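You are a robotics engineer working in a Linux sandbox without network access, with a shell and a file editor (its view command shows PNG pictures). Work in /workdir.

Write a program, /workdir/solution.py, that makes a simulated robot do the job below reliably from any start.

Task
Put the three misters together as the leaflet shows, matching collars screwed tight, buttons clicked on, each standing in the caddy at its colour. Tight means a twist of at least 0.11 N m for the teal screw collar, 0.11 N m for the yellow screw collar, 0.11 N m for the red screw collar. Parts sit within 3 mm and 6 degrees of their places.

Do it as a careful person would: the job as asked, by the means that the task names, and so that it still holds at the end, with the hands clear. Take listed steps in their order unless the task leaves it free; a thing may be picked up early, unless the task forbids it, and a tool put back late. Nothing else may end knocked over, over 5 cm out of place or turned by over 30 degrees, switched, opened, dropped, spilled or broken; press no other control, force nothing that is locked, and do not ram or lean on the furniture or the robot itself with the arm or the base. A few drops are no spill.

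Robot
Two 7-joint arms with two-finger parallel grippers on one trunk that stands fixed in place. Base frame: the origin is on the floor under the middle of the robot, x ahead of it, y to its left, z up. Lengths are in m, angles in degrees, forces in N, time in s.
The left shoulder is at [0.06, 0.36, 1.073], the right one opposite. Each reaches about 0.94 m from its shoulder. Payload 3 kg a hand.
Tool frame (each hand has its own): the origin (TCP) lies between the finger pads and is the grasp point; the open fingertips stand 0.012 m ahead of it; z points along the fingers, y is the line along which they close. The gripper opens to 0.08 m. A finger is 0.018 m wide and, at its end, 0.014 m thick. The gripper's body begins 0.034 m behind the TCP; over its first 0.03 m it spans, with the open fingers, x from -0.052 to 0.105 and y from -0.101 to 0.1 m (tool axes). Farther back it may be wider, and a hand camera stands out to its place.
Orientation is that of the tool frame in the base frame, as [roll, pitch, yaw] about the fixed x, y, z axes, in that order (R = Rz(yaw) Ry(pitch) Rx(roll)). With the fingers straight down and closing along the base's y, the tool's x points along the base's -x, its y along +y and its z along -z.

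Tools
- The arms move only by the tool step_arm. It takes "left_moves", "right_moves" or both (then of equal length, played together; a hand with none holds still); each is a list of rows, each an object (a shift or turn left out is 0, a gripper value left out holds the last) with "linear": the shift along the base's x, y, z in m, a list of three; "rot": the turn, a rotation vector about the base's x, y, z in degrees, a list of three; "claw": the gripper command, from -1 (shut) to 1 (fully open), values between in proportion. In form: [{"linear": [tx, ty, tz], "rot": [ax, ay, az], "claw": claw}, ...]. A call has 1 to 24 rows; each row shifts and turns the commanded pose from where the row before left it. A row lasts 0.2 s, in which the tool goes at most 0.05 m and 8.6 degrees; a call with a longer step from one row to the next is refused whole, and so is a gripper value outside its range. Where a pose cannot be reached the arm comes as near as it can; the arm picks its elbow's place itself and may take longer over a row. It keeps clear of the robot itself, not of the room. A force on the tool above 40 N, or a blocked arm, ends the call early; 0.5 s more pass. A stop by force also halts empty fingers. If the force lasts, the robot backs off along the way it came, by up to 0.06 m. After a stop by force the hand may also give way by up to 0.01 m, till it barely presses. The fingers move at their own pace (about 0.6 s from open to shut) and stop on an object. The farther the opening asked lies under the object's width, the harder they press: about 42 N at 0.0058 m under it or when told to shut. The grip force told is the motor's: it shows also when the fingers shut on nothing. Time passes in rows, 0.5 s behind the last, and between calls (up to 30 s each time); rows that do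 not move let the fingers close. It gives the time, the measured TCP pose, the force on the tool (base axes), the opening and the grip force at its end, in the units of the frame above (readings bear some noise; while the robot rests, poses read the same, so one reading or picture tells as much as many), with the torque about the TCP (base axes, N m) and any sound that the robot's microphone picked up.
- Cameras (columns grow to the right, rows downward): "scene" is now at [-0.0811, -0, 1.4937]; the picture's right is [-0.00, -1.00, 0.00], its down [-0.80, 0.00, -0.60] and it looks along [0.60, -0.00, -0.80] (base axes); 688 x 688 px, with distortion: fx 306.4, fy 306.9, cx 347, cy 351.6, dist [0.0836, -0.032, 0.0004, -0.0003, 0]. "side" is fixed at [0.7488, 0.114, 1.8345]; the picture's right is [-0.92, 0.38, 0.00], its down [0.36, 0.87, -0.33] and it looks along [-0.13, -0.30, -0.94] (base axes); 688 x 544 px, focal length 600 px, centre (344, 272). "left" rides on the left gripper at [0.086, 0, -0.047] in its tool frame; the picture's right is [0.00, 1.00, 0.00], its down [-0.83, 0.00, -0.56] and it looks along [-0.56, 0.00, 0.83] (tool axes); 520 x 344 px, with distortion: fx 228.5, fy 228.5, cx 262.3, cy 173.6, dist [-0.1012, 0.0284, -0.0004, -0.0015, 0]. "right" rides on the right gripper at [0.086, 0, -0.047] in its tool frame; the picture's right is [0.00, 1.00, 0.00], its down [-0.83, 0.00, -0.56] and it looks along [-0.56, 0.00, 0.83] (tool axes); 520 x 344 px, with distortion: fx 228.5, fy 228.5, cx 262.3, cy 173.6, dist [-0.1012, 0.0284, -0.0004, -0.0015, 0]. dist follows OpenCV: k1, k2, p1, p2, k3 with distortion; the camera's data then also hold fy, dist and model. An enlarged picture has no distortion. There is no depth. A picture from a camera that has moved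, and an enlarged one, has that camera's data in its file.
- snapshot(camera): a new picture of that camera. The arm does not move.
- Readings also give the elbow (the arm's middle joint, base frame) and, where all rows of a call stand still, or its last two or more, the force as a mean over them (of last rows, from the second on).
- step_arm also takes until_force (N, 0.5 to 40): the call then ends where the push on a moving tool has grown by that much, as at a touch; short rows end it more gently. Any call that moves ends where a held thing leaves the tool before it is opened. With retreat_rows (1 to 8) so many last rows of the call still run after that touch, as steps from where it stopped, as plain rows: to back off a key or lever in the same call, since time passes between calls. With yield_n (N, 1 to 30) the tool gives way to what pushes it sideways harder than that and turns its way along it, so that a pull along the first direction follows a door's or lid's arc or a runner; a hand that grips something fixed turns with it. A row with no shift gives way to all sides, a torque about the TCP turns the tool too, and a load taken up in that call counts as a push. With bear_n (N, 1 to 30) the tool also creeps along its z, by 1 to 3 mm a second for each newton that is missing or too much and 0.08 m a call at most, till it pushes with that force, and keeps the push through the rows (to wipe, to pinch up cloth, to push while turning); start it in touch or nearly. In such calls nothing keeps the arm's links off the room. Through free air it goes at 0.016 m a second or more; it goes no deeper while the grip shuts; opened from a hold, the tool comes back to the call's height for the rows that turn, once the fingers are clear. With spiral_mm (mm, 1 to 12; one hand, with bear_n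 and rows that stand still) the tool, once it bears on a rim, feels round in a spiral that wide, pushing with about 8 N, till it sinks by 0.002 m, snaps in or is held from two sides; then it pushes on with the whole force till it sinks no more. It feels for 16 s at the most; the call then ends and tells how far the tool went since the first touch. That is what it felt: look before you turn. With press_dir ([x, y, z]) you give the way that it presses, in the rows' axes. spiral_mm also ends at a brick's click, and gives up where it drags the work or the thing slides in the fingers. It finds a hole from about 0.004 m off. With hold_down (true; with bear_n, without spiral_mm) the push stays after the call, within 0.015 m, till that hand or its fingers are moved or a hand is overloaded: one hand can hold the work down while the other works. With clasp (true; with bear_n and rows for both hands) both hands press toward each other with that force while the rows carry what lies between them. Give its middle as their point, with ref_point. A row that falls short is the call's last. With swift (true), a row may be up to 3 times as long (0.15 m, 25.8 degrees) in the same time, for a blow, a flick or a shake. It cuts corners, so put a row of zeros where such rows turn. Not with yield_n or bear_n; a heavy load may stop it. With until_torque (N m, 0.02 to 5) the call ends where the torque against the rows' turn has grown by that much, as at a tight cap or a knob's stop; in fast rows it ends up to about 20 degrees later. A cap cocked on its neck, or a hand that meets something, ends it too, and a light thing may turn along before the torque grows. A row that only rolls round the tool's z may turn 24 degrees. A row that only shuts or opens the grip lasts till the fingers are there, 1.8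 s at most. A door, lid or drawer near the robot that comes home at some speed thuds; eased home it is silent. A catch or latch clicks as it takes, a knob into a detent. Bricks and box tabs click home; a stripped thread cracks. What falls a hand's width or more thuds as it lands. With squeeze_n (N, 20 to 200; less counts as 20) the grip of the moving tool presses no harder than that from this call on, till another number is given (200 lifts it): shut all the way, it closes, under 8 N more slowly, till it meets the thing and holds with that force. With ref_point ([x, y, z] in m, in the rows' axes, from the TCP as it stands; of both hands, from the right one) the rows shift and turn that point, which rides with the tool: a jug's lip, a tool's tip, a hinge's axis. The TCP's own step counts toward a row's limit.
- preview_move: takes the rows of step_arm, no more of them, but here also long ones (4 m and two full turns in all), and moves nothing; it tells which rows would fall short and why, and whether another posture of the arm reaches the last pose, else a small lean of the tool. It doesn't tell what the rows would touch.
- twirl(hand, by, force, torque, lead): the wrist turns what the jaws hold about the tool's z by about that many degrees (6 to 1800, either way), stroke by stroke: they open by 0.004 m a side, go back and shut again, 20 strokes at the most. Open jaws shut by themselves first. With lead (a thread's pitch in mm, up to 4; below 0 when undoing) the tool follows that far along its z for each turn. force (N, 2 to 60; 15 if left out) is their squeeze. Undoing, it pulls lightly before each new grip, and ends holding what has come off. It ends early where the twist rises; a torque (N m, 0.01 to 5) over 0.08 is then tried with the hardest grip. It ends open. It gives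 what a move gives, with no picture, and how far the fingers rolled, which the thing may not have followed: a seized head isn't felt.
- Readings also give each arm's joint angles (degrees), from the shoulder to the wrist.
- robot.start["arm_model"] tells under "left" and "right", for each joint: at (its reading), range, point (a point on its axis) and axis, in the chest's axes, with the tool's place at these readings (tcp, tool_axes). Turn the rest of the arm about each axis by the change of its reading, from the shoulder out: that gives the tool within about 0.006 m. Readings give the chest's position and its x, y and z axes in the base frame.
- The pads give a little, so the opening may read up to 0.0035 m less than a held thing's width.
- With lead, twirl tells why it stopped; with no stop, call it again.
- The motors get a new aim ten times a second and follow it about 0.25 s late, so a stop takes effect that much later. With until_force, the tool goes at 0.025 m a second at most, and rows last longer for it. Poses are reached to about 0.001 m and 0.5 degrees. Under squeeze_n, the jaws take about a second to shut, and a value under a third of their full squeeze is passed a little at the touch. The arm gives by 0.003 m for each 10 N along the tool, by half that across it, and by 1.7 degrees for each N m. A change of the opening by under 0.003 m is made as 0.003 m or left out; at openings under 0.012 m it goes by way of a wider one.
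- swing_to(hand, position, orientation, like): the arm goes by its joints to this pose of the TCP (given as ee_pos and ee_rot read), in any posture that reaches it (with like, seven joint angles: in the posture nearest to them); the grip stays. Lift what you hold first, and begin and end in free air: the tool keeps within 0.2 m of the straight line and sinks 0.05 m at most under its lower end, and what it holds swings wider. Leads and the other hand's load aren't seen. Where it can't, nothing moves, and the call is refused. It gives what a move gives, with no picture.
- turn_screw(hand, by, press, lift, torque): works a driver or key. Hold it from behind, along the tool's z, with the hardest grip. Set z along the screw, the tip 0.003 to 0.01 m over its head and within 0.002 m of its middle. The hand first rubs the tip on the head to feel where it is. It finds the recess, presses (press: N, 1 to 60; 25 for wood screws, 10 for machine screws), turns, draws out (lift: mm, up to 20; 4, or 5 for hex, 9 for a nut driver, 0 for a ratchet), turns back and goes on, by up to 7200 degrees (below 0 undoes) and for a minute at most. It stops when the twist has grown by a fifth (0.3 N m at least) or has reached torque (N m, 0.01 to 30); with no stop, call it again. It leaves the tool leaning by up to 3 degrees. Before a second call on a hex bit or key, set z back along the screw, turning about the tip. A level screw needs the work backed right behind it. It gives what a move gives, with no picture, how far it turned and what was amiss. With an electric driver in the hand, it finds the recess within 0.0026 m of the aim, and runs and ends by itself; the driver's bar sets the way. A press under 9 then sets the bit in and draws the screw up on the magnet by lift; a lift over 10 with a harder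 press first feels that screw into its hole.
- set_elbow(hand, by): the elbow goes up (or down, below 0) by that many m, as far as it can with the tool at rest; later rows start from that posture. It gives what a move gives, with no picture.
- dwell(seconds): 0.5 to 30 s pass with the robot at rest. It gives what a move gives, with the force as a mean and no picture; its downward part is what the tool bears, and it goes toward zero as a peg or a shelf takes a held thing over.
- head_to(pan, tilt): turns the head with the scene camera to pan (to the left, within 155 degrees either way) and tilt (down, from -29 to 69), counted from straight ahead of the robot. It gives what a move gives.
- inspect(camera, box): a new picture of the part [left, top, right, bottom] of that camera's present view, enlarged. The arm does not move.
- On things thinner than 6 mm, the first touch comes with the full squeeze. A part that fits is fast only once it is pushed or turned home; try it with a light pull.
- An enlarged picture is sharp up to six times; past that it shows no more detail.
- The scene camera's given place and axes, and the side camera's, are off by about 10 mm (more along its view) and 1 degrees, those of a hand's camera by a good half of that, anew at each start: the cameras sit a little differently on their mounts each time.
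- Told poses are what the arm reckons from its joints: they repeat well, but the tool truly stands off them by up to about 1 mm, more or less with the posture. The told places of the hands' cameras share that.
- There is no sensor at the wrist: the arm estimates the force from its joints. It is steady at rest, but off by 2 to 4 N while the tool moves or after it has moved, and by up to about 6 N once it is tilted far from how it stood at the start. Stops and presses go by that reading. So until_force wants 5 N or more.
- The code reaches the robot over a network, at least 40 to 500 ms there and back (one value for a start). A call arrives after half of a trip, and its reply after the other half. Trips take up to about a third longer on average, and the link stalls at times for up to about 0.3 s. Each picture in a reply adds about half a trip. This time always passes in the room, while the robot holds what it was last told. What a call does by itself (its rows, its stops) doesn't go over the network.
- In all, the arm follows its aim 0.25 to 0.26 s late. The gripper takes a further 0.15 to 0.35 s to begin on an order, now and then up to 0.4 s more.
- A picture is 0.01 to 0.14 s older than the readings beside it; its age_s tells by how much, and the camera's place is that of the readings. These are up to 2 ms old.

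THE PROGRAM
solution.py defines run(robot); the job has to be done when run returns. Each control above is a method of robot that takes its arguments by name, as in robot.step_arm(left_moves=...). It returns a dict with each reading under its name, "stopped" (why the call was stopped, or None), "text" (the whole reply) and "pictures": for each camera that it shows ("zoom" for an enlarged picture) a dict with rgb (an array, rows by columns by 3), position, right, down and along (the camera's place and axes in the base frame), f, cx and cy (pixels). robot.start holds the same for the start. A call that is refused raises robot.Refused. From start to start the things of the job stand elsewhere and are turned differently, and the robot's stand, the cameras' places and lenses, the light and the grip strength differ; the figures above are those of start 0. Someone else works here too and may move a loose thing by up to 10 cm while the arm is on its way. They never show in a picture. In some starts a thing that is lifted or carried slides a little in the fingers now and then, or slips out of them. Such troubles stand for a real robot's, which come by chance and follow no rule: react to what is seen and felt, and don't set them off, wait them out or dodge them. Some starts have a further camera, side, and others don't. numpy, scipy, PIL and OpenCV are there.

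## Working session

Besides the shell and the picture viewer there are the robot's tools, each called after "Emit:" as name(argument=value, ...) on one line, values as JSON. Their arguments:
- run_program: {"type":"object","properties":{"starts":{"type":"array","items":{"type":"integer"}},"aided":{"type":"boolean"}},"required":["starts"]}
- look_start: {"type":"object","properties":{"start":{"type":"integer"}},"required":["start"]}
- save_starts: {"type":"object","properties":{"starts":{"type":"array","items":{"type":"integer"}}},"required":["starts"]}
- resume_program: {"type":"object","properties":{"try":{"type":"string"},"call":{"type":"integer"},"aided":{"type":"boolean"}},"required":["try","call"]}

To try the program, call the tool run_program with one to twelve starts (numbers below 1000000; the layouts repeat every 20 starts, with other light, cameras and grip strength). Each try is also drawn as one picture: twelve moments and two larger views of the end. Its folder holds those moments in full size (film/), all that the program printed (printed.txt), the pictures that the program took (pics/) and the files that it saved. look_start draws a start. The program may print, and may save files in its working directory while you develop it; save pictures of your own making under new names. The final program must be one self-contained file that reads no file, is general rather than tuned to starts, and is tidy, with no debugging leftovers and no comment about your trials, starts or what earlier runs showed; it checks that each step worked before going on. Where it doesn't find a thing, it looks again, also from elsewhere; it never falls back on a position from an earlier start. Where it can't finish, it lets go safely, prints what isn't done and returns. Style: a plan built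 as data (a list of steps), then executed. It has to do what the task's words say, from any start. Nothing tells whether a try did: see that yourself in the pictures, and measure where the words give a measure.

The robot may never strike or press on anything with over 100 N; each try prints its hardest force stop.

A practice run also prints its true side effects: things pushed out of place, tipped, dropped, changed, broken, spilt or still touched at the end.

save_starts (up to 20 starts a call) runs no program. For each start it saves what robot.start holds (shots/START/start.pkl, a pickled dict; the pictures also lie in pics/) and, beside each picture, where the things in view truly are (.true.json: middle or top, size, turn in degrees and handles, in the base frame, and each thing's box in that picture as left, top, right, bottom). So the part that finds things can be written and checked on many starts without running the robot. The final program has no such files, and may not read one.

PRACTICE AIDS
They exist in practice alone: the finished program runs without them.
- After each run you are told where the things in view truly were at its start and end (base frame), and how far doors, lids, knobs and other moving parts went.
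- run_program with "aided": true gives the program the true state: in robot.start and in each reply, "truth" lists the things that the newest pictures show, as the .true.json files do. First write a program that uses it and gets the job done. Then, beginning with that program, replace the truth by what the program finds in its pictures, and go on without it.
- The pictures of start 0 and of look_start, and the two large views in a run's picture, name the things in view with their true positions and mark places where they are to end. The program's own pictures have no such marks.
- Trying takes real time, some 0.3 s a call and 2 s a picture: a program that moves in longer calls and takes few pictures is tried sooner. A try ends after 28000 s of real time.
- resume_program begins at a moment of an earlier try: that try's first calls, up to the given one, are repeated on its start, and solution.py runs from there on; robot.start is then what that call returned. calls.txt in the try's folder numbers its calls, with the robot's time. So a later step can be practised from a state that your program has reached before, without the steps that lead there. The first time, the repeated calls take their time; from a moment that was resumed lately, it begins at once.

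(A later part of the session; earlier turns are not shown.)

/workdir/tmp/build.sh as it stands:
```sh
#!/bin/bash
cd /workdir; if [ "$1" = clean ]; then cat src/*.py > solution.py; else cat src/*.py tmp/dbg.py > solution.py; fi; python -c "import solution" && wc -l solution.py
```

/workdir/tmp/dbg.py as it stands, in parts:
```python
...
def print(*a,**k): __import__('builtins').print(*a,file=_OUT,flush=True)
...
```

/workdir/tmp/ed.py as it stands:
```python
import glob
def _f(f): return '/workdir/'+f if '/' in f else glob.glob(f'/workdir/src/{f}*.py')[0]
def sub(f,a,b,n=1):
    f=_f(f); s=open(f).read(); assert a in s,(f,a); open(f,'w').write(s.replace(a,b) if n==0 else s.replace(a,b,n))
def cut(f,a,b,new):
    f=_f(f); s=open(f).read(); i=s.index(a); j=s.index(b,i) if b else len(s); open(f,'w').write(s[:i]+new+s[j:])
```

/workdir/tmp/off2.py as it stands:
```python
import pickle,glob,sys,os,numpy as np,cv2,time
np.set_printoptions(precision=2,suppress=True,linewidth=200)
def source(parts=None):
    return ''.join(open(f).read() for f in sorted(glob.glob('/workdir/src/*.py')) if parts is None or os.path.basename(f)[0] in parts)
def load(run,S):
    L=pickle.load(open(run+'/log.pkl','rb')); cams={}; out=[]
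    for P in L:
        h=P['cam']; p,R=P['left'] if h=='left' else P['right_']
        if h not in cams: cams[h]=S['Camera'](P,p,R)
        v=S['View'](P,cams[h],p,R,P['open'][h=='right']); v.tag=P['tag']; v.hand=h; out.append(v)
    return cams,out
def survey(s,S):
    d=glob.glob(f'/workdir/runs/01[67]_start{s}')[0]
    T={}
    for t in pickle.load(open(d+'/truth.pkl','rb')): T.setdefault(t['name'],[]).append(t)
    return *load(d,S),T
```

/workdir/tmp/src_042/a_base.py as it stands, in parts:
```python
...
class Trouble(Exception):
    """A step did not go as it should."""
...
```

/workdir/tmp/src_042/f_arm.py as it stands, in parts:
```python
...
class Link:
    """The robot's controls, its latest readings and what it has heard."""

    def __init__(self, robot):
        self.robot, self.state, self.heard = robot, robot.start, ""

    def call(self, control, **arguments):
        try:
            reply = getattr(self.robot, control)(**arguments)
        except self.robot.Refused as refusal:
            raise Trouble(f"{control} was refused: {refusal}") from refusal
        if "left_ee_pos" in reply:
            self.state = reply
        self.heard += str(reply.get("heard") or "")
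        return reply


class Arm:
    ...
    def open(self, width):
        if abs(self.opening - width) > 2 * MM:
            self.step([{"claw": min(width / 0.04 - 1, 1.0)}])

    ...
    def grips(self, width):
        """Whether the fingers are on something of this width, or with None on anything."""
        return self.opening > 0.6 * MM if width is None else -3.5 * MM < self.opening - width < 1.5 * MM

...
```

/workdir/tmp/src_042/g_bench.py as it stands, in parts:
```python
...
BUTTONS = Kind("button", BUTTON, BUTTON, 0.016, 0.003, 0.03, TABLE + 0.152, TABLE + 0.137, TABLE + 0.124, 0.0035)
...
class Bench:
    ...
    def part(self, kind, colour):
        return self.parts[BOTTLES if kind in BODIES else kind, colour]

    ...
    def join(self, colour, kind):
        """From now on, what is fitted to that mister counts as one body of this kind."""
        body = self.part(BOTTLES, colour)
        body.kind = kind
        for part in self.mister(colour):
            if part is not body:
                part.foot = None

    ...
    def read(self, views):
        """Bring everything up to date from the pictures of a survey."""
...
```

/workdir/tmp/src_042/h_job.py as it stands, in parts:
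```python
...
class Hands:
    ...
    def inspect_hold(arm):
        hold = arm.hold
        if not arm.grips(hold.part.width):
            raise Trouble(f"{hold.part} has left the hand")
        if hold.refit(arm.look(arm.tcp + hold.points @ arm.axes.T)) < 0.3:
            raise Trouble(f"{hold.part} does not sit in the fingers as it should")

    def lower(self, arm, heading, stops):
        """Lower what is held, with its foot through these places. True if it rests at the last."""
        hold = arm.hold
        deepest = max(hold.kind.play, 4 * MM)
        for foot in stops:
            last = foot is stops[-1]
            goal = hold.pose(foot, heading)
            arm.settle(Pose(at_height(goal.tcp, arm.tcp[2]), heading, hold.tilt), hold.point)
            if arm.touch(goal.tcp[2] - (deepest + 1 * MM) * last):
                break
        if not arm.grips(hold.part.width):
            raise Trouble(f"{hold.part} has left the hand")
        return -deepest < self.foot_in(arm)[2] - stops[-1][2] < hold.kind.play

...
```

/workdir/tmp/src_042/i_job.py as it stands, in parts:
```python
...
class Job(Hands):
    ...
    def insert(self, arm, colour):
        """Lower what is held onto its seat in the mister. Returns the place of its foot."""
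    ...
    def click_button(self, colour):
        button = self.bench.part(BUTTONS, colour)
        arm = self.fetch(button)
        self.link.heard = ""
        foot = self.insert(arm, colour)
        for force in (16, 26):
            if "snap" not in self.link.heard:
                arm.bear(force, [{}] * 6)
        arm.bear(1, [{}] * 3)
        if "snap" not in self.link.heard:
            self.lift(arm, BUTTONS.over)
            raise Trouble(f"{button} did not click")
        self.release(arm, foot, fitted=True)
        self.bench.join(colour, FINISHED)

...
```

View /workdir/tmp/a.png

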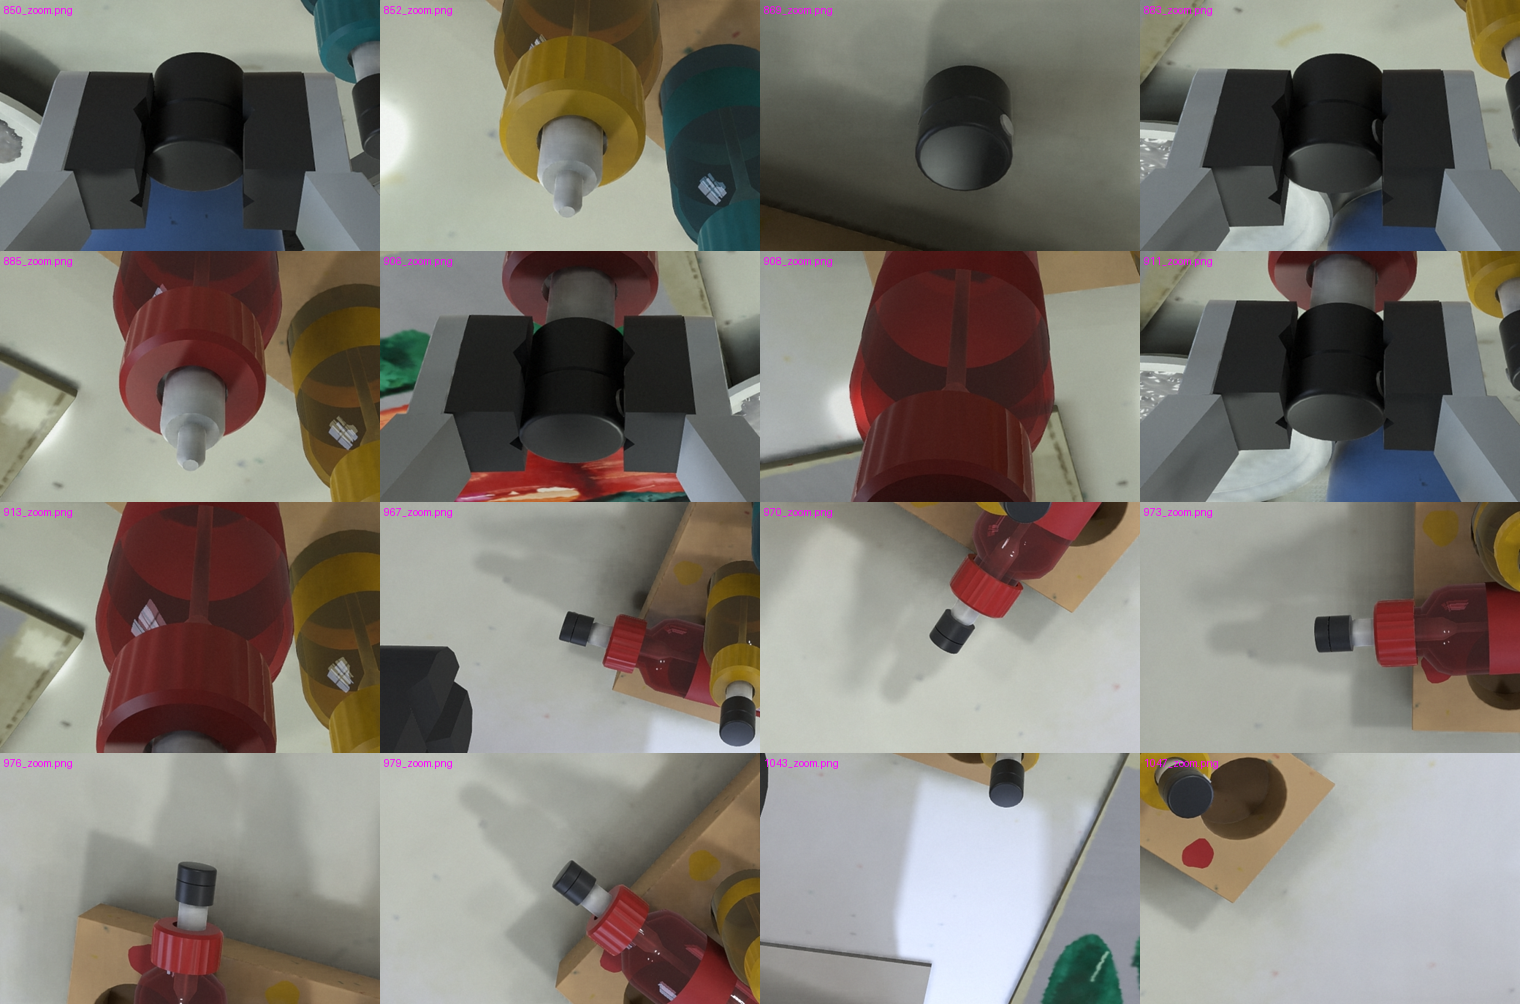

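```bash
cd /workdir; python - <<'E'
import glob,re,collections
rows=[];odd=[]
for f in sorted(glob.glob('runs/0[23]*/log.txt')):
    L=open(f).read().split('\n')
    idx=[i for i,l in enumerate(L) if '== ' in l]+[len(L)]
    for a,b in zip(idx,idx[1:]):
        if 'click a button' not in L[a]: continue
        seg=L[a:b]
        lo=[(i,l) for i,l in enumerate(seg) if '  lower ' in l]; sn=[i for i,l in enumerate(seg) if 'HEARD' in l and 'snap' in l]
        if not lo: continue
        m=re.search(r'lower (\w+) h \S+ \[(.*?)\] \[(.*?)\]',lo[-1][1]); 
        if not m: continue
        z=float(m[2].split()[2]); F=float(m[3].split()[2]); early=bool(sn) and sn[0]<lo[-1][0]
        rows.append((z,F,early))
        if early or len(lo)>1 and any('False' in l for _,l in lo): odd.append((f,[l for l in seg if 'lower' in l or 'HEARD' in l or 'hold button' in l]))
import numpy as np
R=np.array(rows); print(len(R),'early',R[:,2].sum()); print('z',np.percentile(R[:,0],[0,5,50,95,100]),'F',np.percentile(R[:,1],[0,5,50,95,100]))
print('early z',R[R[:,2]>0][:,:2].tolist()[:30])
for f,s in odd[:6]: print(f); print('\n'.join(x[:170] for x in s))
E
grep -h -A9 "click a button onto the red" runs/038_start1012/log.txt | cut -c1-190; grep -h HEARD runs/03*/log.txt | sed 's/.*HEARD//' | sort | uniq -c
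```

```text
122 early 81.0
z [-1.6   -1.5   -0.95  -0.005  0.4  ] F [-2.    -1.3    0.7    2.595  3.3  ]
early z [[-0.8, 1.3], [-1.3, -0.3], [-0.7, 0.2], [-1.3, 2.9], [-0.3, -0.1], [-1.6, -0.9], [-0.9, -1.3], [-1.0, 1.4], [-1.2, 0.4], [-1.5, 0.8], [-1.5, 0.0], [-1.4, 0.4], [-1.5, 2.0], [-1.1, 1.1], [-1.2, 1.3], [-1.2, 0.9], [-1.0, 1.5], [-0.9, 0.3], [-1.3, 1.1], [-0.9, -1.7], [-1.3, -1.1], [-1.2, -0.8], [-1.2, -0.1], [-1.4, -0.1], [-1.2, 0.3], [-0.8, 1.1], [-1.5, 2.8], [-0.9, 0.3], [-0.8, 1.2], [-1.6, -1.1]]
runs/026_start50/log.txt
 1427.7   #191 hold button 1.00 [ -0.3   0.  -15.6] d [ 0.5  0.1 -0.1] dtilt 0.5 z 952.1 true spray button d [-0.3  0.2] z [0.952, 0.967] tilt 0
 1438.8 HEARD snap
 1438.8   lower True h 73 [ 0.6  0.6 -0.8] [-0.5 -0.6  1.3]
runs/026_start50/log.txt
 1463.0 HEARD thud
 1580.6   #213 hold button 0.99 [  0.    0.  -15.2] d [ 0.8  0.2 -0.6] dtilt -0.2 z 951.1 true spray button d [-1.2  0.1] z [0.952, 0.967] tilt 0
 1592.7 HEARD snap
 1594.0   lower True h -47 [ 0.5 -0.2 -1.3] [-0.5 -0.4 -0.3]
runs/026_start52/log.txt
 1937.5 HEARD thud
 2140.5   #328 hold button 1.00 [  0.1  -0.  -16.1] d [-0.2  0.1  0.5] dtilt 0.3 z 952.9 true spray button d [-0.7  0.3] z [0.953, 0.968] tilt 0
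 2152.7 HEARD snap
 2154.1   lower True h -77 [ 0.2 -0.7 -0.7] [-1.1  0.   0.2]
runs/030_start61/log.txt
 1106.7   #88 hold button 1.00 [  0.3   0.  -15.6] d [1.  0.6 0. ] dtilt 0.5 z 951.7 true spray button d [-0.1 -0.5] z [0.952, 0.967] tilt 1
 1120.0 HEARD snap
 1121.3   lower True h -65 [ 0.1  0.  -1.3] [-0.9  0.1  2.9]
runs/030_start61/log.txt
 1201.5   #94 hold button 0.94 [  0.2  -0.  -17.8] d [-0.3 -0.   0.2] dtilt -0.5 z 952.0 true spray button d [-0.2  1.8] z [0.952, 0.967] tilt 0
 1216.6 HEARD snap
 1216.6   lower True h 81 [ 0.8  0.5 -0.3] [-0.1 -0.5 -0.1]
runs/030_start63/log.txt
 1380.0   #120 hold button 0.92 [  0.2   0.  -15.2] d [ 0.9 -0.  -0.7] dtilt 0.7 z 951.6 true spray button d [-0.3 -0.4] z [0.952, 0.967] tilt 0
 1391.8 HEARD snap
 1393.2   lower True h 77 [ 0.7  0.5 -1.6] [-0.3  0.  -0.9]
 1130.1 == click a button onto the red mister
 1130.1 pick the red mister's button right 42 0
 1133.8   #114 BUTTON 0.91 [ 462.3 -154.1  800. ] shift [-0.2 -1.6 -0. ] 
 1133.8      paint 0.98
 1143.8   grip right 15.2 [  0.2  -0.  -16.1] F 23
 1151.5   #115 hold button 0.94 [  0.2  -0.  -16.1] d [ 0.3 -0.  -0.2] dtilt 0.5 z 951.9 
 1152.7   #116 CAPPED 0.77 [ 567.8 -129.7  895. ] shift [ 0.1 -0.   0. ] 
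 1164.0 HEARD snap
 1164.0   lower True h 69 [ 0.3  0.1 -1. ] [0.9 1.3 1. ]
 1167.7 == leave no mister outside the caddy
    118  snap
     23  thud
      1  thud, thud
```

```bash
cd /workdir; python - <<'E'
import sys; sys.path.insert(0,'tmp')
from ed import *
sub('f_arm','''"""The robot's controls, its latest readings and what it has heard."""''','''"""The robot's controls, its latest readings and whether it has heard a click."""''')
sub('f_arm','''self.robot, self.state, self.heard = robot, robot.start, ""''','''self.robot, self.state, self.clicked = robot, robot.start, False''')
sub('f_arm','''self.heard += str(reply.get("heard") or "")''','''self.clicked |= "snap" in str(reply.get("heard"))''')
sub('h_job','''        """Lower what is held, with its foot through these places. True if it rests at the last."""
        hold = arm.hold
''','''        """Lower what is held, with its foot through these places. True if it rests at the last.

        A part that clicks is home at any height of the hand, as it may have slid in the fingers.
        """
        hold, self.link.clicked = arm.hold, False
''')
sub('h_job','''                break
        if not arm.grips(hold.part.width):
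            raise Trouble(f"{hold.part} has left the hand")
        return -deepest''','''                break
        if hold.kind is BUTTONS and self.link.clicked:
            return True
        if not arm.grips(hold.part.width):
            raise Trouble(f"{hold.part} has left the hand")
        return -deepest''')
sub('h_job','A part that clicks is home','A button that clicks is home')
sub('i_job','''        self.link.heard = ""
''','')
sub('i_job','''if "snap" not in self.link.heard:''','''if not self.link.clicked:''',0)
E
grep -n "heard\|clicked" src/*.py tmp/mock.py; sed -n 1,75p tmp/mock.py | cut -c1-220
```

```text
src/f_arm.py:6:    """The robot's controls, its latest readings and whether it has heard a click."""
src/f_arm.py:9:        self.robot, self.state, self.clicked = robot, robot.start, False
src/f_arm.py:18:        self.clicked |= "snap" in str(reply.get("heard"))
src/h_job.py:251:        hold, self.link.clicked = arm.hold, False
src/h_job.py:259:        if hold.kind is BUTTONS and self.link.clicked:
src/i_job.py:333:            if not self.link.clicked:
src/i_job.py:336:        if not self.link.clicked:
tmp/mock.py:11:        d={'time_s':s.t,'heard':'snap'}
import sys; sys.path.insert(0,'tmp')
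from off2 import *
import warnings; warnings.simplefilter('ignore')
exec(source())
C=pickle.load(open('tmp/calib.pkl','rb'))
class Mock:
    class Refused(Exception): pass
    def __init__(s):
        s.p={'left':np.array([.514,.21,1.13]),'right':np.array([.478,-.267,1.08])}; s.R={h:attitude(0) for h in s.p}; s.o={h:.08 for h in s.p}; s.t=0; s.start=s.read()
    def read(s):
        d={'time_s':s.t,'heard':'snap'}
        for h in s.p: d.update({h+'_ee_pos':s.p[h].copy(),h+'_ee_rot':Rotation.from_matrix(s.R[h]).as_euler('xyz',degrees=True),h+'_opening':s.o[h],h+'_joint angles':[0]*7})
        return d
    def step_arm(s,left_moves=(),right_moves=(),**k):
        for h,rows in (('left',left_moves),('right',right_moves)):
            for r in rows:
                s.p[h]=s.p[h]+r.get('linear',0); s.R[h]=turn(r.get('rot',(0,0,0)))@s.R[h]; s.t+=.2
                if 'claw' in r: s.o[h]=(r['claw']+1)*.04; s.t+=1
        s.t+=.8
        return s.read()
def setup(s):
    f=f'tmp/bench{s}.pkl'
    if not os.path.exists(f):
        cams,V,T=survey(s,globals())
        for h,cm in cams.items(): cm.correction,cm.white=C[s][0][h]
        b=Bench(); b.find_caddy(V); calibrate([v for v in V if v.hand=='right'],b.caddy,.004)
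        for h,cm in cams.items(): cm.correction,cm.white=C[s][0][h]
        b.find_tall_things([v for v in V if v.hand=='right']); t=T.get('mister leaflet',[None])[0] or ({'centre':[1.086,-.385,0],'yaw':-46} if s==8 else {'centre':[.866,-.485,0],'yaw':-45} if s==12 else None)
        if t: b.leaflet=(at_height(t['centre'],TABLE)-.0985*level(t['yaw']+90),t['yaw'])
        b.read(V)
        for cm in cams.values(): cm.picture=None
        pickle.dump((b.caddy,b.stand,b.leaflet,{(k[0].name,k[1]):p.foot for k,p in b.parts.items()},(b.bare,b.elbow_room),cams,T),open(f,'wb'))
    return pickle.load(open(f,'rb'))
def nop(*a,**k): pass
PLAN=[p for p in PLAN if p.action is not Job.survey]
Hands.survey=Hands.sight=Job.twist=nop; Hands.inspect_hold=staticmethod(nop)
Job.sight_collar=nop
Job.sight_hole=lambda s,arm,c:s.bench.caddy.hole(c)
Job.sight_mister=lambda s,arm,c,shapes,rise=0:[at_height(s.bench.axis(c),z) for _,z in shapes]
def _shut(s,w): s.link.robot.o[s.side]=w; s.link.state=s.link.robot.read()
Arm.shut=_shut
_lower=Hands.lower
def lower(s,arm,h,stops): _lower(s,arm,h,stops); arm.step([{'linear':[0,0,.005]}]); return True
Hands.lower=lower
_ch=Hands.choose; OUT=[]
def choose(s,part,tilts,on):
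    r=_ch(s,part,tilts,on); LAST[:]=['%s%s:%.1f%s'%(part.kind.name[:2],'!'*(len(tilts)>7),r[0],r[1] and r[1].side[0]+str(r[2].tilt))]; return r
LAST=[]; _pk=Hands.pick
def pick(s,*a):
    if '!' in LAST[0] or float(LAST[0].split(':')[1].split('.')[0].replace('infNone','99'))>4: OUT.append(LAST[0])
    _pk(s,*a)
Hands.pick=pick
Hands.choose=choose
_st=Job.stroke
def stroke(s,arm,c): a=s.turned[c]; _st(s,arm,c); s.bench.part(COLLARS,c).foot[2]=COLLARS.seat-.005*min(s.turned[c]/700,1); s.turned[c]-a<150 and s.turned[c]<800 and OUT.append('%d'%(s.turned[c]-a)+arm.side[0]+('%d'%roun
Job.stroke=stroke
_init=Job.__init__
for s in [int(a) for a in sys.argv[1:]] or range(20):
    cad,st,lf,feet,bare,cams,T=setup(s); errs=[]
    for (k,c),f in feet.items():
        e=min(apart(t['centre'],f) for n,ts in T.items() if k in n and (k in('pump','button') or c in n) for t in ts) if f is not None else 9
        if e>.006: errs.append((k,c,round(e,3)))
    def init(j,robot):
        _init(j,robot); b=j.bench; b.caddy,b.stand,b.leaflet,(b.bare,b.elbow_room)=cad,st,lf,bare
        for k,p in b.parts.items(): p.foot=feet[k[0].name,k[1]]
        for a in j.arms: a.camera=cams[a.side]
    Job.__init__=init; OUT.clear(); t0=time.time(); m=Mock()
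    print('==',s,errs)
    run(m); print('  ',' '.join(OUT),'| %.0fs cpu, %.0fs robot'%(time.time()-t0,m.t),flush=True)
```

```bash
cd /workdir; tmp/build.sh clean; sed 's/def lower(s,arm,h,stops): _lower(s,arm,h,stops);/def lower(s,arm,h,stops): r=_lower(s,arm,h,stops); assert r==(arm.hold.kind is BUTTONS),(r,arm.hold.kind.name);/' tmp/mock.py > tmp/mock_click.py; python tmp/mock_click.py 0 11 15 | cut -c1-160; awk 'length>120' solution.py | wc -l; diff tmp/clean_042.py solution.py; cp solution.py tmp/clean_043.py
```

```text
2314 solution.py
== 0 []
All three misters are put together and stand in the caddy.
   co:5.8r14 | 7s cpu, 616s robot
== 11 []
All three misters are put together and stand in the caddy.
    | 7s cpu, 630s robot
== 15 []
All three misters are put together and stand in the caddy.
   co:11.2r20 | 7s cpu, 597s robot
0
881c881
<     """The robot's controls, its latest readings and what it has heard."""
---
>     """The robot's controls, its latest readings and whether it has heard a click."""
884c884
<         self.robot, self.state, self.heard = robot, robot.start, ""
---
>         self.robot, self.state, self.clicked = robot, robot.start, False
893c893
<         self.heard += str(reply.get("heard") or "")
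---
>         self.clicked |= "snap" in str(reply.get("heard"))
1691,1692c1691,1695
<         """Lower what is held, with its foot through these places. True if it rests at the last."""
<         hold = arm.hold
---
>         """Lower what is held, with its foot through these places. True if it rests at the last.
> 
>         A button that clicks is home at any height of the hand, as it may have slid in the fingers.
>         """
>         hold, self.link.clicked = arm.hold, False
1699a1703,1704
>         if hold.kind is BUTTONS and self.link.clicked:
>             return True
2219d2223
<         self.link.heard = ""
2222c2226
<             if "snap" not in self.link.heard:
---
>             if not self.link.clicked:
2225c2229
<         if "snap" not in self.link.heard:
---
>         if not self.link.clicked:
```

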